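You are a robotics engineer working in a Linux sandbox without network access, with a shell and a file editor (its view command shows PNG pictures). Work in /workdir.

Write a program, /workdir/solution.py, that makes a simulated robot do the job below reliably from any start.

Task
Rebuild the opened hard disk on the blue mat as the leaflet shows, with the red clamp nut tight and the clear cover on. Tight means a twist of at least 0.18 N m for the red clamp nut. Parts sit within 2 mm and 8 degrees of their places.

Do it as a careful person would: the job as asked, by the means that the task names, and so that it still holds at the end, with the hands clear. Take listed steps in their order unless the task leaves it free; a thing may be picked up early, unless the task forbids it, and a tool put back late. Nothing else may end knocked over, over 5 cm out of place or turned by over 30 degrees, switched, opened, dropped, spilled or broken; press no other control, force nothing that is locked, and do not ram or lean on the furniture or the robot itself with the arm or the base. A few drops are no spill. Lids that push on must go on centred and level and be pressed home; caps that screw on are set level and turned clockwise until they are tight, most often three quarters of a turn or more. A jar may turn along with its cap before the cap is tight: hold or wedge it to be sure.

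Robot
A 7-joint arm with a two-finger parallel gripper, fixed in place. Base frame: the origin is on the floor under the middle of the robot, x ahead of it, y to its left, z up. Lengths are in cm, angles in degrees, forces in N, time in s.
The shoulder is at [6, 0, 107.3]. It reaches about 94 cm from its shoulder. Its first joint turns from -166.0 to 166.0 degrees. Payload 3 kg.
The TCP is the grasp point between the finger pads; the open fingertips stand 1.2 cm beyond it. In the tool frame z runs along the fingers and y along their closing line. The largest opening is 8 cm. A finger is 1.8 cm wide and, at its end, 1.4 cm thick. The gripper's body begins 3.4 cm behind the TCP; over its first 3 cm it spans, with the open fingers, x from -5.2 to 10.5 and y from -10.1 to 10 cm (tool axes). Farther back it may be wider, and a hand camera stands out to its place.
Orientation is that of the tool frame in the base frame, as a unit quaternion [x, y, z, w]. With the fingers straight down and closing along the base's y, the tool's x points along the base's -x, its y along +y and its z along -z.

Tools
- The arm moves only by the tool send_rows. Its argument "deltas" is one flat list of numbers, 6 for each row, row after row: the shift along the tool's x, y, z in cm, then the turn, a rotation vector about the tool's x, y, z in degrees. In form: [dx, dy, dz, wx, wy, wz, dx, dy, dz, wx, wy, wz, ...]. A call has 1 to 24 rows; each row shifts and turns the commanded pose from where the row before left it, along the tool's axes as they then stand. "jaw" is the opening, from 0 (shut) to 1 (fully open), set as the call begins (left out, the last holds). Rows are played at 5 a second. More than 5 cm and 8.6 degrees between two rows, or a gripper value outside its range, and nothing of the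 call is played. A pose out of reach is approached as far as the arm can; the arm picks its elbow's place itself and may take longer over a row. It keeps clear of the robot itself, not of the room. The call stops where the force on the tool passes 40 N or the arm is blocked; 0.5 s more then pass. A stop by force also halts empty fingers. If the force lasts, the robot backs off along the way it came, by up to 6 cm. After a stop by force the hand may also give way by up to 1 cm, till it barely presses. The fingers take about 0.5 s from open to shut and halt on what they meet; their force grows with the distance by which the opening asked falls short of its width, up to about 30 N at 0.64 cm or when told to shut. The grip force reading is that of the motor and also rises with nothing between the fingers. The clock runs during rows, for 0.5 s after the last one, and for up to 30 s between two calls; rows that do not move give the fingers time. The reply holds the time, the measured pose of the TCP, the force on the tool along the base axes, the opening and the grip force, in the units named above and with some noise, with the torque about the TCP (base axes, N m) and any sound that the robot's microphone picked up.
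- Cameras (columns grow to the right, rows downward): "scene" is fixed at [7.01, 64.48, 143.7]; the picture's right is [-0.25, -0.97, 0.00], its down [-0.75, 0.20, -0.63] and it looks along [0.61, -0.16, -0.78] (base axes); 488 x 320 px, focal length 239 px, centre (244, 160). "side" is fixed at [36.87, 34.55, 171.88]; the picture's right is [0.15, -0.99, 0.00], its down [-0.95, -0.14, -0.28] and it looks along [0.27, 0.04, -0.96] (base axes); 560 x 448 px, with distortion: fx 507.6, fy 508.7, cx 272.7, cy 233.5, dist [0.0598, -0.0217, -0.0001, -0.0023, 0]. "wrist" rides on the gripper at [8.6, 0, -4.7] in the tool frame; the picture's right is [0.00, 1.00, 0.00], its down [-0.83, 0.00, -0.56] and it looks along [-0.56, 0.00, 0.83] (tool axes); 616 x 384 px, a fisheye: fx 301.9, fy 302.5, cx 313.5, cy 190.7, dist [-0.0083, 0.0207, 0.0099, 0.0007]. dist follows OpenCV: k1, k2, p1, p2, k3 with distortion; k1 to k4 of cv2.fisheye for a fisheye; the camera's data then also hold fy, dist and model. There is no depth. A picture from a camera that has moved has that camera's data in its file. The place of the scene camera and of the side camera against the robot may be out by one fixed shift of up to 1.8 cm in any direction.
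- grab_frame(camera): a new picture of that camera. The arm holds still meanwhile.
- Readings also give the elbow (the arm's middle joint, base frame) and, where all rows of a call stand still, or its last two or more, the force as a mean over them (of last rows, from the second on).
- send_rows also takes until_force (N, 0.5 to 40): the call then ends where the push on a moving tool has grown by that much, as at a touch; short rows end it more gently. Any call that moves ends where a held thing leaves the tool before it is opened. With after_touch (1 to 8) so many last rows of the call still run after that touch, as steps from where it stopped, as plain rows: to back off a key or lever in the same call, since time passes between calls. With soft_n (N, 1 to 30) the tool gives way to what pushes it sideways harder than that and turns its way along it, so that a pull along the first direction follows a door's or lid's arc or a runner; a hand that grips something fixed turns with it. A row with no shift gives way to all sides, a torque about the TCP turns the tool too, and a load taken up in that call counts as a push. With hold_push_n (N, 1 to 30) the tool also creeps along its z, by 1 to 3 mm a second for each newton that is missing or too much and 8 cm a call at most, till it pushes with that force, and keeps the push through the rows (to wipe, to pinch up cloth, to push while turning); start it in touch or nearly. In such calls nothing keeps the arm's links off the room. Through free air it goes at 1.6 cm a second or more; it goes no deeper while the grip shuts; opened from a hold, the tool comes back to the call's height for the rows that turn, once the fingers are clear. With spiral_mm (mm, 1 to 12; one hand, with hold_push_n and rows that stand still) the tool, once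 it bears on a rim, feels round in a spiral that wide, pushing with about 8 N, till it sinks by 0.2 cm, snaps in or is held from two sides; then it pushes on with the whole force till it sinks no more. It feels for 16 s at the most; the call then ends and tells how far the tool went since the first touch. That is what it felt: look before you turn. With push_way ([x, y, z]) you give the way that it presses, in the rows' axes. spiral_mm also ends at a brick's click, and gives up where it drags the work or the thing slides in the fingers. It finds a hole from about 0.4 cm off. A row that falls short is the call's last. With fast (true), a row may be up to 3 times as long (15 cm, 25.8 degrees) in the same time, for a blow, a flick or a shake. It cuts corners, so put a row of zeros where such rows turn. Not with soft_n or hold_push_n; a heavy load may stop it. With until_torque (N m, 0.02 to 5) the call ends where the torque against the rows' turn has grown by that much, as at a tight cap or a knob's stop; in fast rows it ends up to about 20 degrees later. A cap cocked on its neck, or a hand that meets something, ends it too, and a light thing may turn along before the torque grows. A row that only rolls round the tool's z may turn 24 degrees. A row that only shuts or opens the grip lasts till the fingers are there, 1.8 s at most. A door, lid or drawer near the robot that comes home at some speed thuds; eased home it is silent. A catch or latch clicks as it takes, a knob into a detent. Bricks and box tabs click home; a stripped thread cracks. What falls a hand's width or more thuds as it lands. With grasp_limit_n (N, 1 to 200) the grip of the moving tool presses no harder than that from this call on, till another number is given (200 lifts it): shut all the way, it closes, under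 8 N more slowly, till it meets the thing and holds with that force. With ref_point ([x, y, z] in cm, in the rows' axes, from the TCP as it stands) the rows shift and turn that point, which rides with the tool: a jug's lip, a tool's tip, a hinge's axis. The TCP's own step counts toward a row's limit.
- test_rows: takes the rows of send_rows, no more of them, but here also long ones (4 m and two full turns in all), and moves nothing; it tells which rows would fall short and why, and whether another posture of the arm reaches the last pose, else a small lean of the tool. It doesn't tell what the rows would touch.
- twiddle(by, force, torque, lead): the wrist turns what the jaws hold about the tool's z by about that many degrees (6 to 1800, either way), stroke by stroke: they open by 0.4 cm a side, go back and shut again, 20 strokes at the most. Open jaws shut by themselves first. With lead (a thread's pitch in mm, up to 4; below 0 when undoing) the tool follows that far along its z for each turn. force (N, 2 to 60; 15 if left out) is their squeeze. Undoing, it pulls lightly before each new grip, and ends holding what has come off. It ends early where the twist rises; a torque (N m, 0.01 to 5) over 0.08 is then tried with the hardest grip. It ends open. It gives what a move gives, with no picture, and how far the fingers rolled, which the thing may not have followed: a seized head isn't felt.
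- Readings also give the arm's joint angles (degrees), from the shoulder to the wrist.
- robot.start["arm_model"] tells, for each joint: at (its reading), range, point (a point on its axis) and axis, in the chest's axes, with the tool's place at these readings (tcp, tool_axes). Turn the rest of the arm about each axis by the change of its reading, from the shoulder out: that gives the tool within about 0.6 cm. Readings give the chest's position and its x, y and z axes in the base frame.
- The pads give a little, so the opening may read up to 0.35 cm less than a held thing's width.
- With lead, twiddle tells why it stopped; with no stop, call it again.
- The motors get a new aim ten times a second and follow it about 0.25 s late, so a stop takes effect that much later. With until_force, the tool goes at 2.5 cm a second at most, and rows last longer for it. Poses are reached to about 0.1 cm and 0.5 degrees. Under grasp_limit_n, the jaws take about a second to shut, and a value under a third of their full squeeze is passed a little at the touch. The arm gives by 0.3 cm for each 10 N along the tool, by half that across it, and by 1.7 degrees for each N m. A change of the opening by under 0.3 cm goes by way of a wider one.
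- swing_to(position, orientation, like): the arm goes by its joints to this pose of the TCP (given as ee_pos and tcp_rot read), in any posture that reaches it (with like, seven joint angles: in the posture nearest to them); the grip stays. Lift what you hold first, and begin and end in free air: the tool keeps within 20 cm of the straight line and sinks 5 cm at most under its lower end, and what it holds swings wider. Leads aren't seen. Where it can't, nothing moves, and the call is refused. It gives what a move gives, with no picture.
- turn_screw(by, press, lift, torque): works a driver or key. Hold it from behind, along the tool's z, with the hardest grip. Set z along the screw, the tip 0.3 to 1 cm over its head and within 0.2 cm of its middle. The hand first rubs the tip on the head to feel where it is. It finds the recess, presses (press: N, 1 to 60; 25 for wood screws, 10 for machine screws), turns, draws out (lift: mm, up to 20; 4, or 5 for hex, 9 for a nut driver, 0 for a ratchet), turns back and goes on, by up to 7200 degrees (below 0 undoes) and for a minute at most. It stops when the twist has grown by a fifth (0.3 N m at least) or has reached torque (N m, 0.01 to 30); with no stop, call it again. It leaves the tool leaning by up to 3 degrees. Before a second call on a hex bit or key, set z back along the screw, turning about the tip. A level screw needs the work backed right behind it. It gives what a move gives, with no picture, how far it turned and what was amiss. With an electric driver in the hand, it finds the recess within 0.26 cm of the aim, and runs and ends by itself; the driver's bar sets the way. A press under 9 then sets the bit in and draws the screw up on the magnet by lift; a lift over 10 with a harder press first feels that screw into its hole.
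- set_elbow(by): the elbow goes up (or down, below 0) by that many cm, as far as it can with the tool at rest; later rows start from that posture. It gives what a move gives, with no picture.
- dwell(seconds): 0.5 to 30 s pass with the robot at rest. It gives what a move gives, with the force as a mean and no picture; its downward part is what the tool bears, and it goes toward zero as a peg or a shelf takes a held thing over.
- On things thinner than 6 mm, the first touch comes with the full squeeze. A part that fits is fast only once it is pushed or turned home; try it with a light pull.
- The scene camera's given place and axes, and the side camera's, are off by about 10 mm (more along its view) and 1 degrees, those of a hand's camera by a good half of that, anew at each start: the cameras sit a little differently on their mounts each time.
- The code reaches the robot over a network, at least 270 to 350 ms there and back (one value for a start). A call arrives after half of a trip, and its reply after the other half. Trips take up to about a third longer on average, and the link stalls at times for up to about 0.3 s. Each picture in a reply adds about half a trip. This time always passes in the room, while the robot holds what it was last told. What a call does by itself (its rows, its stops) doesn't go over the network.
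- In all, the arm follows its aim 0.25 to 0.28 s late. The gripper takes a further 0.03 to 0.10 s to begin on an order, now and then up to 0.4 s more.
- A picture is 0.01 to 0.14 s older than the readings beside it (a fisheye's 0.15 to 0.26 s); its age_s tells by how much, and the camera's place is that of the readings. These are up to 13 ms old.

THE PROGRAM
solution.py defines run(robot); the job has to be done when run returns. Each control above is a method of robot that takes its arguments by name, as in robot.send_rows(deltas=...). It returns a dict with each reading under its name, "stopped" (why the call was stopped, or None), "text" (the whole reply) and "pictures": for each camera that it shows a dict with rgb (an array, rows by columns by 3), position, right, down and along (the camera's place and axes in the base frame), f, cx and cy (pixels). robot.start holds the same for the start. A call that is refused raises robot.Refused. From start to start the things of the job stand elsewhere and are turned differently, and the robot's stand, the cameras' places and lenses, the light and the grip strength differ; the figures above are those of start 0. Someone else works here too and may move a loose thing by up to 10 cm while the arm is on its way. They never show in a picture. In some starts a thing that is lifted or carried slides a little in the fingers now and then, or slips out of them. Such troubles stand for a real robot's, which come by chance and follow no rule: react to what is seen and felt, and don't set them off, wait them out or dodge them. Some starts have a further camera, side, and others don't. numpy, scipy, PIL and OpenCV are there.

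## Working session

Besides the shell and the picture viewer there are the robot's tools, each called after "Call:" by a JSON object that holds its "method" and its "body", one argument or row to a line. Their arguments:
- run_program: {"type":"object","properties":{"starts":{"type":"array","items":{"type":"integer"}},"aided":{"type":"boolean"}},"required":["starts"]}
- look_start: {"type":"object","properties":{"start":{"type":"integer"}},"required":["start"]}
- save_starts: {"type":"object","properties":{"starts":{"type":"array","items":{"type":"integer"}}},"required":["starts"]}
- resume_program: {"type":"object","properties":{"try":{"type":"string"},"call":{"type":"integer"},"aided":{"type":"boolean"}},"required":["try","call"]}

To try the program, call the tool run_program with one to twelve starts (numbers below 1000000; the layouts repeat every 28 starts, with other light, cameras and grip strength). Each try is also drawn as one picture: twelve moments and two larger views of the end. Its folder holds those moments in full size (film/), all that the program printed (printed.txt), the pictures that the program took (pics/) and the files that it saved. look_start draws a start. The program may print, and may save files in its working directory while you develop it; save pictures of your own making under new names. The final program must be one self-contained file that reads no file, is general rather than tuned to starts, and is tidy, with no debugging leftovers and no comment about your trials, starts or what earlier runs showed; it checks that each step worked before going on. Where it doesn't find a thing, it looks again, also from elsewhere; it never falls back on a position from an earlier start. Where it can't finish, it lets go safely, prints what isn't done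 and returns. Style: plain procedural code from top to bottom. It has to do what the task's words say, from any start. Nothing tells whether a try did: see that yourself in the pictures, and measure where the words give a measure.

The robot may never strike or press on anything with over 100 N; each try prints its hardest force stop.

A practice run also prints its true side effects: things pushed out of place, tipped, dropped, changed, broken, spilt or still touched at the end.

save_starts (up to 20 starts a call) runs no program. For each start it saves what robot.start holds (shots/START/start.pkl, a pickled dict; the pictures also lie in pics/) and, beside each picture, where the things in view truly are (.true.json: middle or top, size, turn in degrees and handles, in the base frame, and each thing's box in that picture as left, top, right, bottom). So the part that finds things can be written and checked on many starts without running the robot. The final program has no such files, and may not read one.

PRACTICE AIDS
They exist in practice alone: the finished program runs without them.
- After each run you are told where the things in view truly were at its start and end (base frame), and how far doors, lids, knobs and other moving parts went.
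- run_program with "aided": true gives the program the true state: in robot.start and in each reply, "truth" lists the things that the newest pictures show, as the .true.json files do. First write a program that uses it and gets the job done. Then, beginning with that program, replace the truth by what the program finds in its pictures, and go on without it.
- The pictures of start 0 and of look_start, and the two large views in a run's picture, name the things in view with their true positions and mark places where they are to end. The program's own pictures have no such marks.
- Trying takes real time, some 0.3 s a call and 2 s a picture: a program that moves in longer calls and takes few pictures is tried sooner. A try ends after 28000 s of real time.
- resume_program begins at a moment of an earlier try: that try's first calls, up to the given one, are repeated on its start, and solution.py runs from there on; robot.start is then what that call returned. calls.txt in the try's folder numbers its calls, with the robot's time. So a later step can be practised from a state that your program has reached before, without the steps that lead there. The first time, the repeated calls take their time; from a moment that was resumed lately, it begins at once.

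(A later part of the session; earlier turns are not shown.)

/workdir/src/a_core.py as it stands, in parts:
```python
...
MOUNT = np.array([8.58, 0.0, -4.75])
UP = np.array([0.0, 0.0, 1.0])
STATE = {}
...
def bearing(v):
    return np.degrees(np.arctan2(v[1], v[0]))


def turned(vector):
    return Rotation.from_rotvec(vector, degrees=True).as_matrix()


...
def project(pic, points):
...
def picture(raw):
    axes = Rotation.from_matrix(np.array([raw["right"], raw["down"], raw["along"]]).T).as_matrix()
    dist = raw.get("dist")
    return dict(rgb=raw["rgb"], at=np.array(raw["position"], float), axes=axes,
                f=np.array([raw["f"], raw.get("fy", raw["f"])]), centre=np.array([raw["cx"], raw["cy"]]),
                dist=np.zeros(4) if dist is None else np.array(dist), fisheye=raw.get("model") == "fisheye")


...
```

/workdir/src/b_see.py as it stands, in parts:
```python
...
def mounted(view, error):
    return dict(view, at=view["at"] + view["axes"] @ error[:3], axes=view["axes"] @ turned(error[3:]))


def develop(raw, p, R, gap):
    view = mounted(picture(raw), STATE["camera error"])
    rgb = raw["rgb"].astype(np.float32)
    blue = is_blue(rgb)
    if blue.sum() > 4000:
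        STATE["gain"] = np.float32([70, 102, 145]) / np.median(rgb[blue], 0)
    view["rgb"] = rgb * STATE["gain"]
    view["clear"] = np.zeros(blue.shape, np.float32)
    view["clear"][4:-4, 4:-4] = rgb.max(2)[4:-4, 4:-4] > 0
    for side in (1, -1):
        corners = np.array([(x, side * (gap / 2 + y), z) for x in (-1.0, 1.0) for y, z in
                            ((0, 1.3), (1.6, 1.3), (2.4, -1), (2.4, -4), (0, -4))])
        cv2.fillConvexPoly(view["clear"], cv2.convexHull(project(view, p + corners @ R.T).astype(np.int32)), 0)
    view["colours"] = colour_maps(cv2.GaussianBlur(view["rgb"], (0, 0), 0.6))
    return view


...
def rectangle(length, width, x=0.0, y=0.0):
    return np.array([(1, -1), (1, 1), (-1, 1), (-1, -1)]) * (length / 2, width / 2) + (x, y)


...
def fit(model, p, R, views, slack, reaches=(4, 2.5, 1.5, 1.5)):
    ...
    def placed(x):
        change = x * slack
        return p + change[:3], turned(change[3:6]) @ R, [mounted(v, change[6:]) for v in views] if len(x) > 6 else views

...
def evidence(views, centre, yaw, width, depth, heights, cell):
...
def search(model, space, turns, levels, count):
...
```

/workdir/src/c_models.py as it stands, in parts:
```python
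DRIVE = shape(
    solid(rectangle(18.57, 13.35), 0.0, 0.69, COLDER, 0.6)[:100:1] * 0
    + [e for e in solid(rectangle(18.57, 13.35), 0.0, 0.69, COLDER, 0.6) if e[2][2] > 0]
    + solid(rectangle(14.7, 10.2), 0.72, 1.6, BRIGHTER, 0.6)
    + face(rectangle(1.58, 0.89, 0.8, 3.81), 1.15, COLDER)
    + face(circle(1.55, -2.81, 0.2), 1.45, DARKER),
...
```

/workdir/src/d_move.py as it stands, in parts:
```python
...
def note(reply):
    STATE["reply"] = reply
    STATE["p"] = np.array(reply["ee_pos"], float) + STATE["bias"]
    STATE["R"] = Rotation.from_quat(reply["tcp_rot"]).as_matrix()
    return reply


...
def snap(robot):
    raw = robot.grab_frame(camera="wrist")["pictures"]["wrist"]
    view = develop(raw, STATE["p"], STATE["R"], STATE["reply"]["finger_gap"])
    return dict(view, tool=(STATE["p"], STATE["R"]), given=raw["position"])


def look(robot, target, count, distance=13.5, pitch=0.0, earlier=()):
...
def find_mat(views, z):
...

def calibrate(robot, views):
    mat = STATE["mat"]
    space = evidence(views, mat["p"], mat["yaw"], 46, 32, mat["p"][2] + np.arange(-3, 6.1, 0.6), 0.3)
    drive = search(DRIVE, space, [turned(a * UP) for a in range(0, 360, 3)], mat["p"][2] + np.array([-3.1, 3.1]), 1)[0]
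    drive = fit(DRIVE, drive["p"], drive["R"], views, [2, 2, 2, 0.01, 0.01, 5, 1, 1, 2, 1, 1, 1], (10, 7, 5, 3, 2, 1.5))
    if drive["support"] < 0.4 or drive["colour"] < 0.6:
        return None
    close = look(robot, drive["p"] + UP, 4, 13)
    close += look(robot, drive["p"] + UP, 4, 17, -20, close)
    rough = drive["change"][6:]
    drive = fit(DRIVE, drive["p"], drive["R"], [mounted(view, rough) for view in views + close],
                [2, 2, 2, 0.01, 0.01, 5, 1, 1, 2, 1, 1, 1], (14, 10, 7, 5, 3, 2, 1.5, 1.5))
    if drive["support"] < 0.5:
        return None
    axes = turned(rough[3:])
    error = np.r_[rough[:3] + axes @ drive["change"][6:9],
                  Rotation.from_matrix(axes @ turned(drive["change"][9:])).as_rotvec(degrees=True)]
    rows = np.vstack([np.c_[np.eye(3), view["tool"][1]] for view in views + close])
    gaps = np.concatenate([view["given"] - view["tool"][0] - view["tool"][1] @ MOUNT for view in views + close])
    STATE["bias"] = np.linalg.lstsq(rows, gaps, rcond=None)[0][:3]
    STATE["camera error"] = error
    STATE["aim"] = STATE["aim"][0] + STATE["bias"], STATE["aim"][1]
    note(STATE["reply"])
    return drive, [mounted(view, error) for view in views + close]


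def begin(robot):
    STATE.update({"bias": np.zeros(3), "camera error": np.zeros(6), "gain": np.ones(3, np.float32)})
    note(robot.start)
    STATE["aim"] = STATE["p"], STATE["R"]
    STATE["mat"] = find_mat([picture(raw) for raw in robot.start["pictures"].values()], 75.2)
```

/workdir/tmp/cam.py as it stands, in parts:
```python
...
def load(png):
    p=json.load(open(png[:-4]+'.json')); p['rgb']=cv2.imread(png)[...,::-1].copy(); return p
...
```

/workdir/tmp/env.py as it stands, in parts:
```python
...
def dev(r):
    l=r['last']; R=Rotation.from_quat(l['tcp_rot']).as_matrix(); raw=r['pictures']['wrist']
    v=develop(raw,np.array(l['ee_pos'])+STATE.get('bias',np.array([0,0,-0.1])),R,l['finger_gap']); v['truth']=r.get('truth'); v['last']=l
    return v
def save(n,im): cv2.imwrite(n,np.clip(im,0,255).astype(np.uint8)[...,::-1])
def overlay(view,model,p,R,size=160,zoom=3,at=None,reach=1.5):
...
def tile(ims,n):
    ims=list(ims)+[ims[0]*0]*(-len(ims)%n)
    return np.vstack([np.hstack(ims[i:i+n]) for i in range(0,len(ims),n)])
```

Call:
{"method": "run_program", "body": {
  "starts": [59,60,62,63,65,66,69,70,74,77,79,81],
  "aided": true
}}

```text
start 59: the program ran to its end; ended at 178 s after 95 calls; force stops 0; side effects: none; picture: runs/010_start59/film.png
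truly, at the start (base frame, cm): platter middle [38.6, 64.2, 77.3], turned -46.0 degrees; spacer ring middle [47.3, 55.5, 77.2], turned -53.0 degrees; platter middle [31.8, 57.5, 77.3], turned -46.0 degrees; spacer ring middle [42.6, 52.0, 77.2], turned -53.0 degrees; platter middle [25.0, 50.9, 77.3], turned -46.0 degrees; orange head ramp middle [36.0, 33.9, 75.9], turned -47.0 degrees; silver magnet yoke middle [49.5, 32.3, 77.1], turned -49.0 degrees; head stack middle [61.7, 41.5, 77.5], turned -22.0 degrees; blue magnet yoke middle [52.2, 29.1, 76.9], turned -49.0 degrees; white air filter middle [63.8, 33.4, 76.0], turned 81.0 degrees; clear service cover middle [78.6, 29.4, 77.3], turned -64.0 degrees; red clamp nut middle [37.9, 48.5, 77.4], turned -53.0 degrees; parts board middle [53.2, 27.8, 76.4], turned -49.0 degrees
truly, at the end (base frame, cm): platter middle [38.6, 64.2, 77.3], turned -46.0 degrees; spacer ring middle [47.3, 55.5, 77.2], turned -53.0 degrees; platter middle [31.8, 57.5, 77.3], turned -46.0 degrees; spacer ring middle [42.6, 52.0, 77.2], turned -53.0 degrees; platter middle [25.0, 50.9, 77.3], turned -46.0 degrees; orange head ramp middle [36.0, 33.9, 75.9], turned -47.0 degrees; silver magnet yoke middle [49.5, 32.3, 77.1], turned -49.0 degrees; head stack middle [61.7, 41.5, 77.5], turned -22.0 degrees; blue magnet yoke middle [52.2, 29.1, 76.9], turned -49.0 degrees; white air filter middle [63.8, 33.4, 76.0], turned 81.0 degrees; clear service cover middle [78.6, 29.4, 77.3], turned -64.0 degrees; red clamp nut middle [37.9, 48.5, 77.4], turned -53.0 degrees; small bare drive middle [87.8, 16.1, 77.0], turned -45.0 degrees; parts board middle [84.3, 12.6, 76.1], turned -45.0 degrees; green bridge board middle [82.9, 11.1, 77.0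], turned -45.0 degrees; parts board middle [53.2, 27.8, 76.4], turned -49.0 degrees
[54.04 44.93 75.28] [-0.34  0.11  0.11 -0.44  0.17 -0.31] [-0.06  0.04 -0.03] 0.86 [64.3 39.2]
real 340 177.5

start 60: the program ran to its end; ended at 184 s after 95 calls; force stops 0; side effects: none; picture: runs/010_start60/film.png
truly, at the start (base frame, cm): platter middle [46.1, 63.8, 77.3], turned -47.0 degrees; spacer ring middle [43.6, 49.4, 77.2], turned -44.0 degrees; platter middle [39.2, 57.2, 77.3], turned -47.0 degrees; spacer ring middle [39.5, 45.2, 77.2], turned -44.0 degrees; platter middle [32.3, 50.7, 77.3], turned -47.0 degrees; orange head ramp middle [45.7, 39.3, 75.9], turned -96.0 degrees; silver magnet yoke middle [51.8, 25.3, 77.1], turned -54.0 degrees; head stack middle [61.1, 12.1, 76.2], turned -70.0 degrees; blue magnet yoke middle [54.3, 21.9, 76.9], turned -54.0 degrees; white air filter middle [65.6, 50.3, 76.0], turned 84.0 degrees; clear service cover middle [74.5, 26.7, 77.3], turned 157.0 degrees; red clamp nut middle [35.4, 40.9, 77.4], turned -44.0 degrees; purple cache battery middle [19.4, 60.5, 77.3], turned -57.0 degrees; ring board middle [39.5, 45.2, 76.2], turned -44.0 degrees; black fan middle [13.8, 66.1, 78.2], turned -35.0 degrees; platter board middle [39.2, 57.2, 76.4], turned -47.0 degrees
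truly, at the end (base frame, cm): platter middle [46.1, 63.8, 77.3], turned -47.0 degrees; spacer ring middle [43.6, 49.4, 77.2], turned -44.0 degrees; platter middle [39.2, 57.2, 77.3], turned -47.0 degrees; spacer ring middle [39.5, 45.2, 77.2], turned -44.0 degrees; platter middle [32.3, 50.7, 77.3], turned -47.0 degrees; orange head ramp middle [45.7, 39.3, 75.9], turned -96.0 degrees; silver magnet yoke middle [51.8, 25.3, 77.1], turned -54.0 degrees; head stack middle [61.1, 12.1, 76.2], turned -70.0 degrees; blue magnet yoke middle [54.3, 21.9, 76.9], turned -54.0 degrees; white air filter middle [65.6, 50.3, 76.0], turned 84.0 degrees; clear service cover middle [74.5, 26.7, 77.3], turned 157.0 degrees; red clamp nut middle [35.4, 40.9, 77.4], turned -44.0 degrees; parts board middle [55.2, 20.6, 76.4], turned -54.0 degrees; small bare drive middle [91.4, 12.6, 77.0], turned -45.0 degrees; parts board middle [87.8, 9.1, 76.1], turned -45.0 degrees; leaflet middle [79.6, 64.7, 88.3], turned -48.0 degrees
[57.7  41.42 75.18] [ 0.05  0.12  0.05 -0.35 -0.34  0.01] [ 0.08  0.06 -0.12] 0.86 [64.7 39.2]
real 348 183.0

start 62: the program ran to its end; ended at 171 s after 94 calls; force stops 0; side effects: none; picture: runs/010_start62/film.png
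truly, at the start (base frame, cm): platter middle [44.9, 55.8, 77.3], turned -44.0 degrees; spacer ring middle [44.7, 43.1, 77.2], turned -32.0 degrees; platter middle [38.2, 49.1, 77.3], turned -44.0 degrees; spacer ring middle [41.5, 38.1, 77.2], turned -32.0 degrees; platter middle [31.6, 42.3, 77.3], turned -44.0 degrees; orange head ramp middle [42.0, 15.5, 75.7], turned -45.0 degrees; silver magnet yoke middle [57.4, 15.7, 77.1], turned -35.0 degrees; head stack middle [67.5, 16.2, 75.9], turned 130.0 degrees; blue magnet yoke middle [60.8, 13.3, 76.9], turned -35.0 degrees; white air filter middle [67.2, -1.2, 76.0], turned -114.0 degrees; clear service cover middle [75.8, 23.5, 77.3], turned 116.0 degrees; red clamp nut middle [38.4, 33.1, 77.4], turned -32.0 degrees; parts board middle [62.1, 12.4, 76.4], turned -35.0 degrees
truly, at the end (base frame, cm): platter middle [44.9, 55.8, 77.3], turned -44.0 degrees; spacer ring middle [44.7, 43.1, 77.2], turned -32.0 degrees; platter middle [38.2, 49.1, 77.3], turned -44.0 degrees; spacer ring middle [41.5, 38.1, 77.2], turned -32.0 degrees; platter middle [31.6, 42.3, 77.3], turned -44.0 degrees; orange head ramp middle [42.0, 15.5, 75.7], turned -45.0 degrees; silver magnet yoke middle [57.4, 15.7, 77.1], turned -35.0 degrees; head stack middle [67.5, 16.2, 75.9], turned 130.0 degrees; blue magnet yoke middle [60.8, 13.3, 76.9], turned -35.0 degrees; white air filter middle [67.2, -1.2, 76.0], turned -114.0 degrees; clear service cover middle [75.8, 23.5, 77.3], turned 116.0 degrees; red clamp nut middle [38.4, 33.1, 77.4], turned -32.0 degrees; parts board middle [62.1, 12.4, 76.4], turned -35.0 degrees; small bare drive middle [91.4, 5.5, 77.0], turned -45.0 degrees; leaflet middle [83.3, 51.4, 88.3], turned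 -40.0 degrees; parts board middle [87.8, 2.0, 76.1], turned -45.0 degrees
[57.58 34.35 75.3 ] [-0.15  0.   -1.44  0.36  0.1   0.6 ] [-0.07  0.03 -0.02] 0.85 [64.7 39.2]
real 341 170.3

start 63: the program ran to its end; ended at 165 s after 94 calls; force stops 0; side effects: none; picture: runs/010_start63/film.png
truly, at the start (base frame, cm): platter middle [6.6, 78.9, 77.3], turned 3.0 degrees; spacer ring middle [17.2, 69.9, 77.2], turned 16.0 degrees; platter middle [7.1, 69.5, 77.3], turned 3.0 degrees; spacer ring middle [18.8, 64.2, 77.2], turned 16.0 degrees; platter middle [7.7, 60.0, 77.3], turned 3.0 degrees; orange head ramp middle [36.1, 59.9, 75.9], turned 63.0 degrees; silver magnet yoke middle [46.7, 56.9, 77.1], turned 3.0 degrees; head stack middle [59.3, 55.3, 76.5], turned -125.0 degrees; blue magnet yoke middle [50.9, 57.1, 76.9], turned 3.0 degrees; white air filter middle [29.4, 61.7, 76.0], turned 41.0 degrees; clear service cover middle [52.7, 71.2, 77.3], turned -174.0 degrees; red clamp nut middle [20.4, 58.6, 77.4], turned 16.0 degrees; ring board middle [18.8, 64.2, 76.2], turned 16.0 degrees; platter board middle [7.1, 69.5, 76.4], turned 3.0 degrees; purple cache battery middle [-9.0, 56.5, 77.3], turned -12.0 degrees; parts board middle [52.5, 57.2, 76.4], turned 3.0 degrees
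truly, at the end (base frame, cm): platter middle [6.6, 78.9, 77.3], turned 3.0 degrees; spacer ring middle [17.2, 69.9, 77.2], turned 16.0 degrees; platter middle [7.1, 69.5, 77.3], turned 3.0 degrees; spacer ring middle [18.8, 64.2, 77.2], turned 16.0 degrees; platter middle [7.7, 60.0, 77.3], turned 3.0 degrees; orange head ramp middle [36.1, 59.9, 75.9], turned 63.0 degrees; silver magnet yoke middle [46.7, 56.9, 77.1], turned 3.0 degrees; head stack middle [59.3, 55.3, 76.5], turned -125.0 degrees; blue magnet yoke middle [50.9, 57.1, 76.9], turned 3.0 degrees; white air filter middle [29.4, 61.7, 76.0], turned 41.0 degrees; clear service cover middle [52.7, 71.2, 77.3], turned -174.0 degrees; red clamp nut middle [20.4, 58.6, 77.4], turned 16.0 degrees; parts board middle [52.5, 57.2, 76.4], turned 3.0 degrees; small bare drive middle [75.7, 73.5, 77.0], turned 0.0 degrees; green bridge board middle [75.8, 66.5, 77.0], turned 0.0 degrees; parts board middle [75.7, 68.5, 76.1], turned 0.0 degrees
[31.46 69.99 75.19] [ 0.25 -0.18 -0.72  0.4   0.21 -0.28] [-0.07 -0.02 -0.11] 0.86 [64. 39.]
real 332 164.8

start 65: the program ran to its end; ended at 178 s after 95 calls; force stops 0; side effects: none; picture: runs/010_start65/film.png
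truly, at the start (base frame, cm): platter middle [17.4, 64.5, 77.3], turned 0.0 degrees; spacer ring middle [27.6, 56.6, 77.2], turned 7.0 degrees; platter middle [17.3, 55.0, 77.3], turned 0.0 degrees; spacer ring middle [28.3, 50.7, 77.2], turned 7.0 degrees; platter middle [17.3, 45.5, 77.3], turned 0.0 degrees; orange head ramp middle [37.5, 43.9, 75.9], turned -18.0 degrees; silver magnet yoke middle [51.0, 44.7, 77.1], turned 9.0 degrees; head stack middle [56.6, 38.2, 76.0], turned -52.0 degrees; blue magnet yoke middle [55.1, 45.4, 76.9], turned 9.0 degrees; white air filter middle [30.2, 74.1, 76.0], turned -75.0 degrees; clear service cover middle [63.5, 64.5, 77.3], turned -160.0 degrees; red clamp nut middle [28.9, 44.9, 77.4], turned 7.0 degrees; black fan middle [-7.0, 46.5, 78.2], turned 10.0 degrees; orange boot stick middle [-0.1, 58.4, 78.2], turned 0.0 degrees; purple cache battery middle [1.0, 46.5, 77.3], turned -12.0 degrees; red controller card middle [-7.0, 63.0, 79.0], turned 0.0 degrees
truly, at the end (base frame, cm): platter middle [17.4, 64.5, 77.3], turned 0.0 degrees; spacer ring middle [27.6, 56.6, 77.2], turned 7.0 degrees; platter middle [17.3, 55.0, 77.3], turned 0.0 degrees; spacer ring middle [28.3, 50.7, 77.2], turned 7.0 degrees; platter middle [17.3, 45.5, 77.3], turned 0.0 degrees; orange head ramp middle [37.5, 43.9, 75.9], turned -18.0 degrees; silver magnet yoke middle [51.0, 44.7, 77.1], turned 9.0 degrees; head stack middle [56.6, 38.2, 76.0], turned -52.0 degrees; blue magnet yoke middle [55.1, 45.4, 76.9], turned 9.0 degrees; white air filter middle [30.2, 74.1, 76.0], turned -75.0 degrees; clear service cover middle [63.5, 64.5, 77.3], turned -160.0 degrees; red clamp nut middle [28.9, 44.9, 77.4], turned 7.0 degrees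; parts board middle [56.7, 45.7, 76.4], turned 9.0 degrees; small bare drive middle [85.7, 63.5, 77.0], turned 0.0 degrees; parts board middle [85.7, 58.5, 76.1], turned 0.0 degrees; green bridge board middle [85.8, 56.5, 77.0], turned 0.0 degrees
[41.42 59.96 75.19] [-0.2   0.41 -0.44 -0.22 -0.11  0.05] [-0.09  0.   -0.07] 0.85 [64. 39.]
real 326 177.6

start 66: the program ran to its end; ended at 176 s after 95 calls; force stops 0; side effects: none; picture: runs/010_start66/film.png
truly, at the start (base frame, cm): platter middle [89.3, 18.2, 77.3], turned -87.0 degrees; spacer ring middle [82.8, 8.3, 77.2], turned -87.0 degrees; platter middle [79.8, 17.7, 77.3], turned -87.0 degrees; spacer ring middle [77.0, 8.0, 77.2], turned -87.0 degrees; platter middle [70.3, 17.2, 77.3], turned -87.0 degrees; orange head ramp middle [60.2, -3.0, 75.9], turned -73.0 degrees; silver magnet yoke middle [72.9, -21.2, 77.1], turned -99.0 degrees; head stack middle [59.0, -21.5, 75.9], turned -149.0 degrees; blue magnet yoke middle [72.3, -25.4, 76.9], turned -99.0 degrees; white air filter middle [67.6, -5.3, 76.0], turned -14.0 degrees; clear service cover middle [86.2, -27.1, 77.3], turned -105.0 degrees; red clamp nut middle [71.1, 7.7, 77.4], turned -87.0 degrees
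truly, at the end (base frame, cm): platter middle [89.3, 18.2, 77.3], turned -87.0 degrees; spacer ring middle [82.8, 8.3, 77.2], turned -87.0 degrees; platter middle [79.8, 17.7, 77.3], turned -87.0 degrees; spacer ring middle [77.0, 8.0, 77.2], turned -87.0 degrees; platter middle [70.3, 17.2, 77.3], turned -87.0 degrees; orange head ramp middle [60.2, -3.0, 75.9], turned -73.0 degrees; silver magnet yoke middle [72.9, -21.2, 77.1], turned -99.0 degrees; head stack middle [59.0, -21.5, 75.9], turned -149.0 degrees; blue magnet yoke middle [72.3, -25.4, 76.9], turned -99.0 degrees; white air filter middle [67.6, -5.3, 76.0], turned -14.0 degrees; clear service cover middle [86.2, -27.1, 77.3], turned -105.0 degrees; red clamp nut middle [71.1, 7.7, 77.4], turned -87.0 degrees; parts board middle [72.0, -27.0, 76.4], turned -99.0 degrees; small bare drive middle [83.5, -50.7, 77.0], turned -90.0 degrees; leaflet middle [110.4, -12.2, 88.3], turned -98.0 degrees; parts board middle [78.5, -50.7, 76.1], turned -90.0 degrees
[79.97 -6.53 75.17] [ 0.39 -0.29 -0.05 -0.12  0.22 -0.07] [-0.07 -0.03 -0.16] 0.81 [64. 39.]
real 329 175.0

start 69: the program ran to its end; ended at 180 s after 95 calls; force stops 0; side effects: none; picture: runs/010_start69/film.png
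truly, at the start (base frame, cm): platter middle [43.7, 62.7, 77.3], turned -45.0 degrees; spacer ring middle [56.0, 58.3, 77.2], turned -41.0 degrees; platter middle [36.9, 56.0, 77.3], turned -45.0 degrees; spacer ring middle [52.2, 53.8, 77.2], turned -41.0 degrees; platter middle [30.2, 49.4, 77.3], turned -45.0 degrees; orange head ramp middle [51.2, 17.3, 75.9], turned 154.0 degrees; silver magnet yoke middle [56.0, 26.6, 77.1], turned -53.0 degrees; head stack middle [67.2, 35.0, 75.9], turned 51.0 degrees; blue magnet yoke middle [58.5, 23.2, 76.9], turned -53.0 degrees; white air filter middle [45.6, 34.8, 76.0], turned -109.0 degrees; clear service cover middle [79.8, 24.4, 77.3], turned 103.0 degrees; red clamp nut middle [48.3, 49.4, 77.4], turned -41.0 degrees; purple cache battery middle [19.4, 60.5, 77.3], turned -57.0 degrees; black fan middle [13.8, 66.1, 78.2], turned -35.0 degrees; platter board middle [36.9, 56.0, 76.4], turned -45.0 degrees; orange boot stick middle [27.1, 69.6, 78.2], turned -45.0 degrees
truly, at the end (base frame, cm): platter middle [43.7, 62.7, 77.3], turned -45.0 degrees; spacer ring middle [56.0, 58.3, 77.2], turned -41.0 degrees; platter middle [36.9, 56.0, 77.3], turned -45.0 degrees; spacer ring middle [52.2, 53.8, 77.2], turned -41.0 degrees; platter middle [30.2, 49.4, 77.3], turned -45.0 degrees; orange head ramp middle [51.2, 17.3, 75.9], turned 154.0 degrees; silver magnet yoke middle [56.0, 26.6, 77.1], turned -53.0 degrees; head stack middle [67.2, 35.0, 75.9], turned 51.0 degrees; blue magnet yoke middle [58.5, 23.2, 76.9], turned -53.0 degrees; white air filter middle [45.6, 34.8, 76.0], turned -109.0 degrees; clear service cover middle [79.8, 24.4, 77.3], turned 103.0 degrees; red clamp nut middle [48.3, 49.4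, 77.4], turned -41.0 degrees; small bare drive middle [91.4, 12.6, 77.0], turned -45.0 degrees; parts board middle [87.8, 9.1, 76.1], turned -45.0 degrees; green bridge board middle [86.5, 7.6, 77.0], turned -45.0 degrees; parts board middle [59.5, 21.9, 76.4], turned -53.0 degrees
[57.72 41.39 75.2 ] [-0.05 -0.63 -0.69  0.12  0.39  0.39] [ 0.08  0.03 -0.13] 0.78 [64.7 39.2]
real 319 179.2

start 70: the program ran to its end; ended at 177 s after 94 calls; force stops 0; side effects: none; picture: runs/010_start70/film.png
truly, at the start (base frame, cm): platter middle [53.5, 64.4, 77.3], turned -48.0 degrees; spacer ring middle [51.6, 46.2, 77.2], turned -14.0 degrees; platter middle [46.4, 58.1, 77.3], turned -48.0 degrees; spacer ring middle [50.1, 40.5, 77.2], turned -14.0 degrees; platter middle [39.4, 51.8, 77.3], turned -48.0 degrees; orange head ramp middle [58.9, 19.5, 75.9], turned 146.0 degrees; silver magnet yoke middle [67.0, 21.4, 77.1], turned -45.0 degrees; head stack middle [68.9, 45.8, 77.1], turned 60.0 degrees; blue magnet yoke middle [69.9, 18.5, 76.9], turned -45.0 degrees; white air filter middle [38.7, 34.3, 76.0], turned -127.0 degrees; clear service cover middle [83.7, 30.1, 77.3], turned 134.0 degrees; red clamp nut middle [48.6, 34.8, 77.4], turned -14.0 degrees; ring board middle [50.1, 40.5, 76.2], turned -14.0 degrees; parts board middle [71.1, 17.3, 76.4], turned -45.0 degrees; platter board middle [46.4, 58.1, 76.4], turned -48.0 degrees
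truly, at the end (base frame, cm): platter middle [53.5, 64.4, 77.3], turned -48.0 degrees; spacer ring middle [51.6, 46.2, 77.2], turned -14.0 degrees; platter middle [46.4, 58.1, 77.3], turned -48.0 degrees; spacer ring middle [50.1, 40.5, 77.2], turned -14.0 degrees; platter middle [39.4, 51.8, 77.3], turned -48.0 degrees; orange head ramp middle [58.9, 19.5, 75.9], turned 146.0 degrees; silver magnet yoke middle [67.0, 21.4, 77.1], turned -45.0 degrees; head stack middle [68.9, 45.8, 77.1], turned 60.0 degrees; blue magnet yoke middle [69.9, 18.5, 76.9], turned -45.0 degrees; white air filter middle [38.7, 34.3, 76.0], turned -127.0 degrees; clear service cover middle [83.7, 30.1, 77.3], turned 134.0 degrees; red clamp nut middle [48.6, 34.8, 77.4], turned -14.0 degrees; parts board middle [71.1, 17.3, 76.4], turned -45.0 degrees; small bare drive middle [98.4, 12.6, 77.0], turned -45.0 degrees; parts board middle [94.9, 9.1, 76.1], turned -45.0 degrees; green bridge board middle [93.5, 7.6, 77.0], turned -45.0 degrees
[64.79 41.4  75.19] [-0.37  0.66  0.05 -0.02  0.06 -0.18] [ 0.07  0.07 -0.08] 0.83 [64.7 39.2]
real 346 176.2

start 74: the program crashed; ended at 48 s after 28 calls; force stops 0; side effects: none; picture: runs/010_start74/film.png
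truly, at the start (base frame, cm): platter middle [47.5, 65.5, 77.3], turned -44.0 degrees; spacer ring middle [55.8, 57.1, 77.2], turned -50.0 degrees; platter middle [41.0, 58.6, 77.3], turned -44.0 degrees; spacer ring middle [51.3, 53.3, 77.2], turned -50.0 degrees; platter middle [34.4, 51.7, 77.3], turned -44.0 degrees; orange head ramp middle [48.6, 28.6, 75.9], turned -139.0 degrees; silver magnet yoke middle [61.9, 25.3, 77.1], turned -55.0 degrees; head stack middle [84.1, 42.6, 75.9], turned 124.0 degrees; blue magnet yoke middle [64.3, 21.8, 76.9], turned -55.0 degrees; white air filter middle [47.9, 35.3, 76.0], turned -123.0 degrees; clear service cover middle [74.5, 33.7, 77.3], turned -150.0 degrees; red clamp nut middle [46.8, 49.5, 77.4], turned -50.0 degrees; black fan middle [17.3, 69.7, 78.2], turned -35.0 degrees; purple cache battery middle [23.0, 64.0, 77.3], turned -57.0 degrees; thumb nut middle [5.3, 79.5, 76.2], turned -45.0 degrees; orange boot stick middle [30.6, 73.2, 78.2], turned -45.0 degrees
truly, at the end (base frame, cm): platter middle [47.5, 65.5, 77.3], turned -44.0 degrees; spacer ring middle [55.8, 57.1, 77.2], turned -50.0 degrees; platter middle [41.0, 58.6, 77.3], turned -44.0 degrees; spacer ring middle [51.3, 53.3, 77.2], turned -50.0 degrees; platter middle [34.4, 51.7, 77.3], turned -44.0 degrees; orange head ramp middle [48.6, 28.6, 75.9], turned -139.0 degrees; silver magnet yoke middle [61.9, 25.3, 77.1], turned -55.0 degrees; head stack middle [84.1, 42.6, 75.9], turned 124.0 degrees; blue magnet yoke middle [64.3, 21.8, 76.9], turned -55.0 degrees; white air filter middle [47.9, 35.3, 76.0], turned -123.0 degrees; clear service cover middle [74.5, 33.7, 77.3], turned -150.0 degrees; red clamp nut middle [46.8, 49.5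, 77.4], turned -50.0 degrees; ring board middle [51.3, 53.3, 76.2], turned -50.0 degrees; platter board middle [41.0, 58.6, 76.4], turned -44.0 degrees; leaflet middle [72.0, 74.5, 88.3], turned -41.0 degrees; parts board middle [65.2, 20.5, 76.4], turned -55.0 degrees
Traceback (most recent call last):
  File "solution.py", line 491, in run
    drive,views=calibrate(robot,views)
    ^^^^^^^^^^^
TypeError: cannot unpack non-iterable NoneType object

start 77: the program ran to its end; ended at 171 s after 94 calls; force stops 0; side effects: none; picture: runs/010_start77/film.png
truly, at the start (base frame, cm): platter middle [33.0, 71.9, 77.3], turned -48.0 degrees; spacer ring middle [34.5, 61.4, 77.2], turned -42.0 degrees; platter middle [26.0, 65.4, 77.3], turned -48.0 degrees; spacer ring middle [30.6, 57.0, 77.2], turned -42.0 degrees; platter middle [19.0, 59.0, 77.3], turned -48.0 degrees; orange head ramp middle [43.8, 64.4, 75.9], turned 152.0 degrees; silver magnet yoke middle [51.7, 37.0, 77.1], turned -34.0 degrees; head stack middle [58.2, 51.2, 75.9], turned 108.0 degrees; blue magnet yoke middle [55.2, 34.6, 76.9], turned -34.0 degrees; white air filter middle [38.7, 67.1, 76.0], turned -29.0 degrees; clear service cover middle [33.6, 39.1, 77.3], turned 144.0 degrees; red clamp nut middle [26.6, 52.6, 77.4], turned -42.0 degrees; parts board middle [56.5, 33.7, 76.4], turned -34.0 degrees; ring board middle [30.6, 57.0, 76.2], turned -42.0 degrees; brass chip shield middle [68.7, 11.2, 76.9], turned -45.0 degrees
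truly, at the end (base frame, cm): platter middle [33.0, 71.9, 77.3], turned -48.0 degrees; spacer ring middle [34.5, 61.4, 77.2], turned -42.0 degrees; platter middle [26.0, 65.4, 77.3], turned -48.0 degrees; spacer ring middle [30.6, 57.0, 77.2], turned -42.0 degrees; platter middle [19.0, 59.0, 77.3], turned -48.0 degrees; orange head ramp middle [48.8, 59.8, 75.9], turned 143.0 degrees; silver magnet yoke middle [51.7, 37.0, 77.1], turned -34.0 degrees; head stack middle [58.2, 51.2, 75.9], turned 108.0 degrees; blue magnet yoke middle [55.2, 34.6, 76.9], turned -34.0 degrees; white air filter middle [38.7, 67.1, 76.0], turned -29.0 degrees; clear service cover middle [33.6, 39.1, 77.3], turned 144.0 degrees; red clamp nut middle [26.6, 52.6, 77.4], turned -42.0 degrees; ring board middle [30.6, 57.0, 76.2], turned -42.0 degrees; parts board middle [56.5, 33.7, 76.4], turned -34.0 degrees; platter board middle [26.0, 65.4, 76.4], turned -48.0 degrees; purple cache battery middle [5.3, 67.5, 77.3], turned -57.0 degrees
[43.46 48.48 75.2 ] [ 0.19 -0.52  0.83  0.22 -0.26  0.12] [-0.05  0.06 -0.07] 0.86 [64.3 39.2]
real 316 170.5

start 79: the program ran to its end; ended at 172 s after 94 calls; force stops 0; side effects: none; picture: runs/010_start79/film.png
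truly, at the start (base frame, cm): platter middle [53.0, 57.5, 77.3], turned -43.0 degrees; spacer ring middle [59.0, 50.5, 77.2], turned -45.0 degrees; platter middle [46.6, 50.6, 77.3], turned -43.0 degrees; spacer ring middle [54.8, 46.3, 77.2], turned -45.0 degrees; platter middle [40.2, 43.6, 77.3], turned -43.0 degrees; orange head ramp middle [60.0, 31.4, 75.9], turned 105.0 degrees; silver magnet yoke middle [69.2, 17.6, 77.1], turned -17.0 degrees; head stack middle [68.1, 34.5, 77.1], turned 118.0 degrees; blue magnet yoke middle [73.2, 16.4, 76.9], turned -17.0 degrees; white air filter middle [63.7, 48.4, 76.0], turned 45.0 degrees; clear service cover middle [85.7, 28.8, 77.3], turned -49.0 degrees; red clamp nut middle [50.6, 42.2, 77.4], turned -45.0 degrees
truly, at the end (base frame, cm): platter middle [53.0, 57.5, 77.3], turned -43.0 degrees; spacer ring middle [59.0, 50.5, 77.2], turned -45.0 degrees; platter middle [46.6, 50.6, 77.3], turned -43.0 degrees; spacer ring middle [54.8, 46.3, 77.2], turned -45.0 degrees; platter middle [40.2, 43.6, 77.3], turned -43.0 degrees; orange head ramp middle [60.0, 31.4, 75.9], turned 105.0 degrees; silver magnet yoke middle [69.2, 17.6, 77.1], turned -17.0 degrees; head stack middle [68.1, 34.5, 77.1], turned 118.0 degrees; blue magnet yoke middle [73.2, 16.4, 76.9], turned -17.0 degrees; white air filter middle [63.7, 48.4, 76.0], turned 45.0 degrees; clear service cover middle [85.7, 28.8, 77.3], turned -49.0 degrees; red clamp nut middle [50.6, 42.2, 77.4], turned -45.0 degrees; parts board middle [74.8, 16.0, 76.4], turned -17.0 degrees; leaflet middle [92.0, 56.1, 88.3], turned -43.0 degrees; small bare drive middle [102.0, 9.1, 77.0], turned -45.0 degrees; parts board middle [98.4, 5.5, 76.1], turned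 -45.0 degrees
[68.29 37.8  75.17] [-0.46 -0.27 -0.95 -0.05  0.36 -0.5 ] [ 0.07  0.   -0.04] 0.88 [64.7 39.2]
real 339 171.6

start 81: the program ran to its end; ended at 179 s after 94 calls; force stops 0; side effects: none; picture: runs/010_start81/film.png
truly, at the start (base frame, cm): platter middle [56.9, 61.2, 77.3], turned -45.0 degrees; spacer ring middle [61.1, 49.4, 77.2], turned -46.0 degrees; platter middle [50.2, 54.4, 77.3], turned -45.0 degrees; spacer ring middle [56.8, 45.4, 77.2], turned -46.0 degrees; platter middle [43.5, 47.7, 77.3], turned -45.0 degrees; orange head ramp middle [56.1, 24.4, 75.9], turned -133.0 degrees; silver magnet yoke middle [65.4, 21.0, 77.1], turned -42.0 degrees; head stack middle [88.9, 14.2, 75.9], turned -166.0 degrees; blue magnet yoke middle [68.6, 18.2, 76.9], turned -42.0 degrees; white air filter middle [80.6, 11.3, 76.0], turned -119.0 degrees; clear service cover middle [82.9, 28.1, 77.3], turned -154.0 degrees; red clamp nut middle [52.6, 41.3, 77.4], turned -46.0 degrees; black fan middle [24.4, 62.6, 78.2], turned -35.0 degrees; purple cache battery middle [30.1, 56.9, 77.3], turned -57.0 degrees; thumb nut middle [12.4, 72.5, 76.2], turned -45.0 degrees; orange boot stick middle [37.7, 66.1, 78.2], turned -45.0 degrees
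truly, at the end (base frame, cm): platter middle [56.9, 61.2, 77.3], turned -45.0 degrees; spacer ring middle [61.1, 49.4, 77.2], turned -46.0 degrees; platter middle [50.2, 54.4, 77.3], turned -45.0 degrees; spacer ring middle [56.8, 45.4, 77.2], turned -46.0 degrees; platter middle [43.5, 47.7, 77.3], turned -45.0 degrees; orange head ramp middle [56.1, 24.4, 75.9], turned -133.0 degrees; silver magnet yoke middle [65.4, 21.0, 77.1], turned -42.0 degrees; head stack middle [88.9, 14.2, 75.9], turned -166.0 degrees; blue magnet yoke middle [68.6, 18.2, 76.9], turned -42.0 degrees; white air filter middle [80.6, 11.3, 76.0], turned -119.0 degrees; clear service cover middle [82.9, 28.1, 77.3], turned -154.0 degrees; red clamp nut middle [52.6, 41.3, 77.4], turned -46.0 degrees; parts board middle [69.8, 17.2, 76.4], turned -42.0 degrees; leaflet middle [95.3, 54.5, 88.3], turned -42.0 degrees; small bare drive middle [102.0, 9.1, 77.0], turned -45.0 degrees; parts board middle [98.4, 5.5, 76.1], turned -45.0 degrees
[68.26 37.77 75.27] [ 0.74 -0.42  0.58 -0.06  0.19  0.3 ] [ 0.03 -0.06 -0.01] 0.88 [64.3 39.2]
real 328 177.9
```

```bash
cd /workdir; cat >> tmp/env.py <<'E'
exec(open('/workdir/src/d_move.py').read())
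import json
def from_png(f,gap=8):
    raw=json.load(open(f[:-4]+'.json')); raw['rgb']=cv2.imread(f)[...,::-1].copy()
    A=picture(raw)['axes']; R=A@np.array([[0,1,0],[-0.8271,0,-0.5621],[-0.5621,0,0.8271]]); p=np.array(raw['position'])-R@MOUNT
    v=develop(raw,p,R,gap); v['tool']=(p,R); return v
E
cat > tmp/t4.py <<'E'
exec(open('/workdir/tmp/env.py').read())
V=[from_png(f) for f in sorted(glob.glob('runs/010_start74/pics/*wrist.png'))[1:]]
print(len(V))
mat=find_mat(V[:6],75.2)
space = evidence(V[:6], mat["p"], mat["yaw"], 46, 32, mat["p"][2] + np.arange(-3, 6.1, 0.6), 0.3)
d = search(DRIVE, space, [turned(a * UP) for a in range(0, 360, 3)], mat["p"][2] + np.array([-3.1, 3.1]), 1)[0]; print(d['p'],d['score'])
d=fit(DRIVE, d["p"], d["R"], V[:6], [2, 2, 2, 0.01, 0.01, 5, 1, 1, 2, 1, 1, 1], (10, 7, 5, 3, 2, 1.5)); print(d['p'],d['change'],d['support'],d['colour'])
W=[mounted(v,d['change'][6:]) for v in V]
g=fit(DRIVE, d["p"], d["R"], W, [2, 2, 2, 0.01, 0.01, 5, 1, 1, 2, 1, 1, 1], (14,10, 7, 5, 3, 2, 1.5)); print(g['p'],g['change'],g['support'],g['colour'])
save('tmp/a.png',tile([overlay(W[k],DRIVE,d['p'],d['R'],440,1) for k in (2,5,6,7,8,9,10,11)],4))
E
python3 tmp/t4.py
```

```text
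14
[59.96 45.07 75.8 ] 0.8326351642608643
[60.78 45.94 74.9 ] [ 0.83  0.87 -0.9  -0.    0.    0.01  0.21  0.58  1.34  0.05 -0.61  0.16] 0.8174921177478898 0.8588447
[60.73 45.48 76.01] [-0.06 -0.46  1.11  0.    0.   -0.09 -0.29  0.34 -1.1   0.27 -0.03  0.09] 0.39222545801306447 0.7225043
```

View /workdir/tmp/a.png

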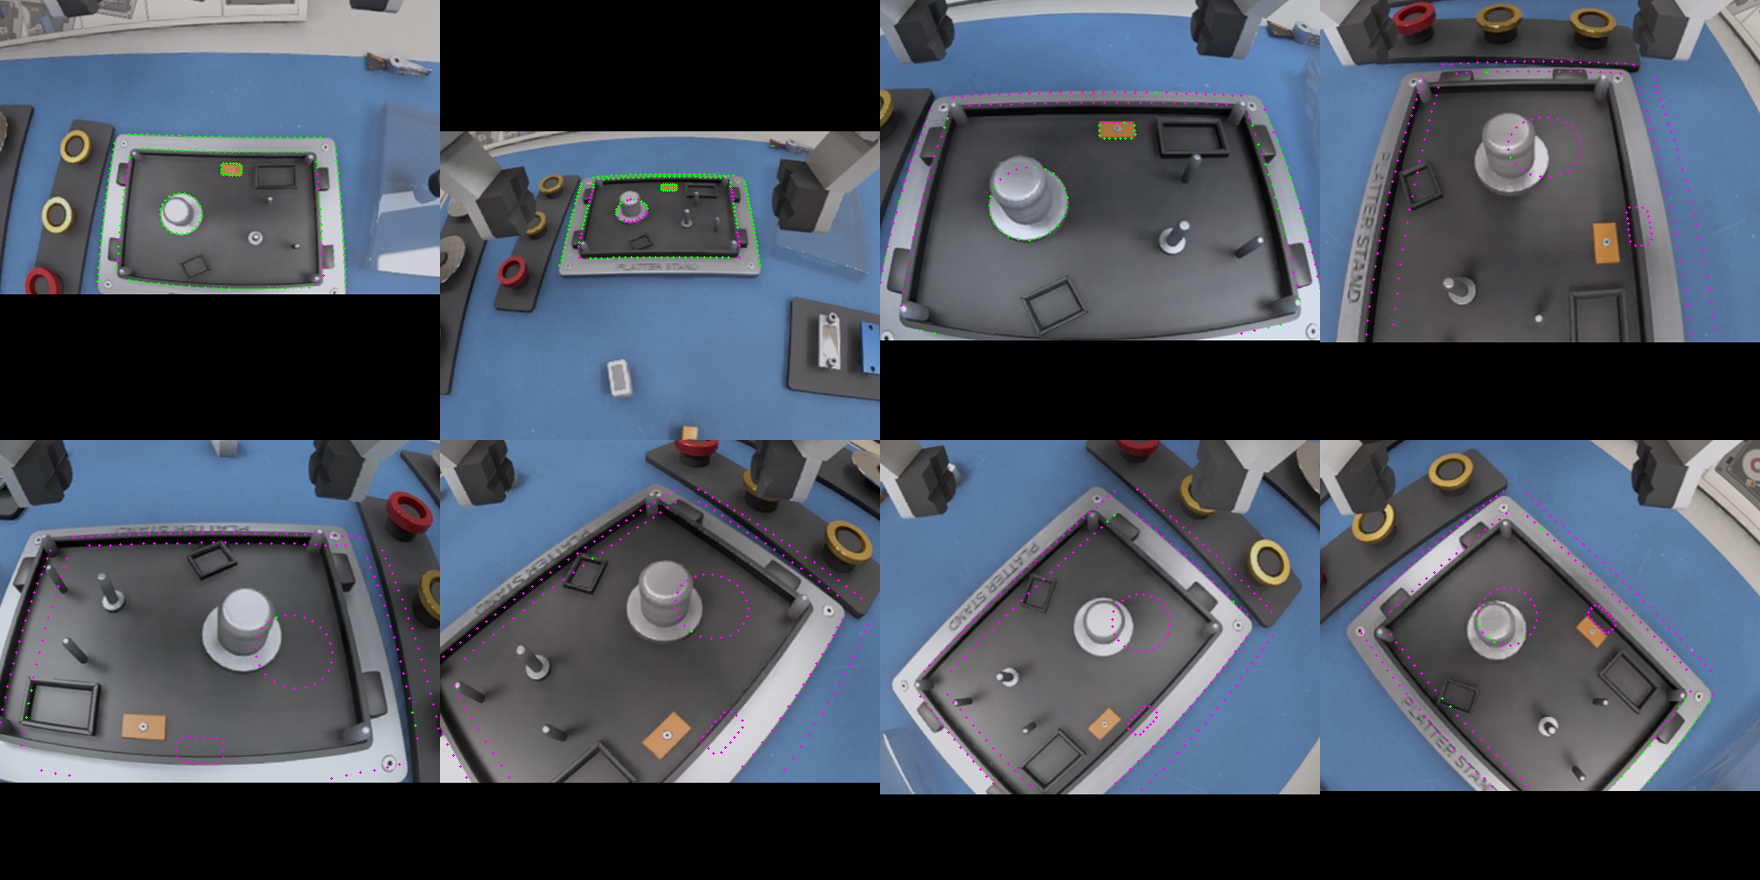

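```bash
cd /workdir; python3 - <<'E'
s=open('/workdir/src/b_see.py').read()
s=s.replace('''    return dict(view, at=view["at"] + view["axes"] @ error[:3], axes=view["axes"] @ turned(error[3:]))''','''    at, axes = view["given"]
    return dict(view, at=at + axes @ error[:3], axes=axes @ turned(error[3:]), error=error)''')
s=s.replace('''[mounted(v, change[6:]) for v in views] if len(x) > 6 else views''','''[mounted(v, v["error"] + change[6:]) for v in views] if len(x) > 6 else views''')
s=s.replace('''    view = mounted(picture(raw), STATE["camera error"])
''','''    view = picture(raw)
    view = mounted(dict(view, given=(view["at"], view["axes"]), tool=(p, R)), STATE["camera error"])
''')
open('/workdir/src/b_see.py','w').write(s)
s=open('/workdir/src/d_move.py').read()
s=s.replace('''    view = develop(raw, STATE["p"], STATE["R"], STATE["reply"]["finger_gap"])
    return dict(view, tool=(STATE["p"], STATE["R"]), given=raw["position"])
''','''    return develop(raw, STATE["p"], STATE["R"], STATE["reply"]["finger_gap"])
''')
a=s.index('def calibrate('); b=s.index('def begin(')
s=s[:a]+'''def find_drive(views):
    mat = STATE["mat"]
    space = evidence(views, mat["p"], mat["yaw"], 56, 40, mat["p"][2] + np.arange(-3, 6.1, 0.6), 0.3)
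    return search(DRIVE, space, [turned(a * UP) for a in range(0, 360, 3)], mat["p"][2] + np.array([-3.1, 3.1]), 1)[0]


def solve_camera(drive, views):
    corners = np.c_[rectangle(12, 8), np.ones(4)]
    yaw, pairs = bearing(drive["R"][:, 0]), []
    for view in views:
        space = evidence([view], drive["p"], yaw, 25, 20, drive["p"][2] + np.arange(-2.8, 6.1, 0.35), 0.16)
        seen = search(DRIVE, space, [drive["R"]], drive["p"][2] + np.array([-2.9, 2.9]), 1)[0]
        seen = fit(DRIVE, seen["p"], seen["R"], [view], [1, 1, 1, 1, 1, 2], (9, 6, 4, 2.5, 1.5))
        if seen["support"] > 0.4:
            pairs.append((view, project(view, seen["p"] + corners @ seen["R"].T)))
    if len(pairs) < 5:
        return None

    def misfit(x):
        points = x[:3] + corners @ turned(x[3] * UP).T
        return np.concatenate([(project(mounted(view, x[4:]), points) - uv).ravel() for view, uv in pairs] + [x[4:]])

    x = least_squares(misfit, np.r_[drive["p"], yaw, np.zeros(6)], loss="soft_l1").x
    drive = fit(DRIVE, x[:3], turned(x[3] * UP), [mounted(view, x[4:]) for view in views],
                [1, 1, 1, 0.001, 0.001, 2, 1, 1, 1, 1, 1, 1], (6, 4, 2.5, 1.5, 1.5))
    return dict(drive, error=x[4:] + drive["change"][6:]) if drive["support"] > 0.55 else None


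def calibrate(robot, views):
    drive = find_drive(views)
    close = look(robot, drive["p"] + UP, 4, 13)
    close += look(robot, drive["p"] + UP, 4, 17, -20, close)
    drive = solve_camera(drive, close)
    if drive is None:
        return None
    rows = np.vstack([np.c_[np.eye(3), view["tool"][1]] for view in views + close])
    gaps = np.concatenate([view["given"][0] - view["tool"][0] - view["tool"][1] @ MOUNT for view in views + close])
    STATE["bias"] = np.linalg.lstsq(rows, gaps, rcond=None)[0][:3]
    STATE["camera error"] = drive["error"]
    STATE["aim"] = STATE["aim"][0] + STATE["bias"], STATE["aim"][1]
    note(STATE["reply"])
    return drive, [mounted(view, drive["error"]) for view in views + close]


'''+s[b:]
open('/workdir/src/d_move.py','w').write(s)
E
cat >> tmp/env.py <<'E'
DATA=[59,60,62,63,65,66,69,70,77,79,81]
def load(s,run='010'):
    d=pickle.load(open(f'/workdir/runs/{run}_start{s}/data.pkl','rb')); STATE.update({'camera error':d['error'],'bias':d['bias'],'mat':d['mat'],'drive':d['drive']}); return d
def groups(d,name):
    G={}
    for r in d['log']:
        if isinstance(r['tag'],tuple) and name in r['tag'][0]: G.setdefault(tuple(r['tag'][1]),[]).append(r)
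    out=[]
    for c,rs in G.items():
        t=min([t for t in rs[-1]['truth'] if t['name']==rs[-1]['tag'][0]],key=lambda t:np.linalg.norm(np.array(t['centre'])-c))
        out.append((t,[dev(r) for r in rs]))
    return out
E
cat > tmp/t4.py <<'E'
exec(open('/workdir/tmp/env.py').read())
for s in [74]+DATA:
    STATE['camera error']=np.zeros(6)
    V=[from_png(f) for f in sorted(glob.glob(f'runs/010_start{s}/pics/*wrist.png'))[1:15]]
    STATE['mat']=find_mat(V[:6],75.2); t=time.time()
    g=solve_camera(find_drive(V[:6]),V[6:]); print(s,g['p'],round(bearing(g['R'][:,0]),2),g['error'],g['change'][6:],round(g['support'],2),round(time.time()-t))
E
python3 tmp/t4.py
cat > tmp/t5.py <<'E'
exec(open('/workdir/tmp/env.py').read())
out=[]
for s in (59,60,63,69,70,79,81,77):
    d=load(s)
    for t,V in groups(d,'head stack'): out+=[overlay(v,None,np.array(t['centre']),None,200,1)[:,:] for v in V]
save('tmp/a.png',cv2.resize(tile(out,6),None,fx=1.5,fy=1.5,interpolation=cv2.INTER_CUBIC))
E
python3 tmp/t5.py
```

```text
74 [61.21 44.97 75.27] -45.28 [-0.82  0.49  0.84  0.25 -0.56  0.47] [ 0.01  0.02 -0.05  0.04 -0.16  0.29] 0.87 8
59 [54.04 44.93 75.26] -44.86 [-0.36  0.08  0.12 -0.52  0.28 -0.44] [ 0.01  0.   -0.04 -0.04  0.01 -0.17] 0.88 7
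60 [57.7  41.42 75.18] -44.92 [ 0.02  0.11  0.04 -0.36 -0.25 -0.05] [ 0.02 -0.   -0.01 -0.02 -0.03 -0.11] 0.87 8
62 [57.58 34.35 75.28] -44.56 [-0.23 -0.03 -1.43  0.27  0.44  0.21] [-0.04  0.02 -0.    0.04  0.12 -0.  ] 0.86 8
63 [31.46 69.99 75.19] 0.13 [ 0.21 -0.19 -0.72  0.35  0.36 -0.42] [-0.01  0.04 -0.04  0.08  0.08 -0.25] 0.87 8
65 [41.42 59.96 75.2 ] 0.22 [-0.21  0.42 -0.45 -0.21 -0.01 -0.17] [ 0.04  0.04 -0.01  0.12 -0.09 -0.04] 0.88 7
66 [79.97 -6.53 75.16] -89.71 [ 0.36 -0.32 -0.04 -0.23  0.34 -0.31] [-0.   -0.    0.01  0.01  0.06 -0.24] 0.84 7
69 [57.72 41.39 75.19] -44.99 [-0.06 -0.64 -0.69  0.12  0.41  0.37] [-0.01  0.01 -0.02  0.02  0.03  0.09] 0.81 8
70 [64.79 41.4  75.2 ] -44.67 [-0.39  0.66  0.04 -0.05  0.21 -0.52] [-0.    0.03 -0.04  0.02  0.05 -0.29] 0.86 7
77 [43.46 48.48 75.19] -44.61 [ 0.14 -0.53  0.84  0.17 -0.03 -0.22] [ 0.    0.   -0.01  0.02  0.04 -0.25] 0.86 7
79 [68.29 37.8  75.19] -44.54 [-0.49 -0.23 -0.96  0.02  0.55 -0.94] [-0.01  0.03 -0.01  0.05  0.12 -0.51] 0.89 7
81 [68.26 37.77 75.29] -44.98 [ 0.72 -0.4   0.56 -0.02  0.26  0.26] [ 0.02  0.01 -0.02  0.   -0.09  0.11] 0.9 7
```

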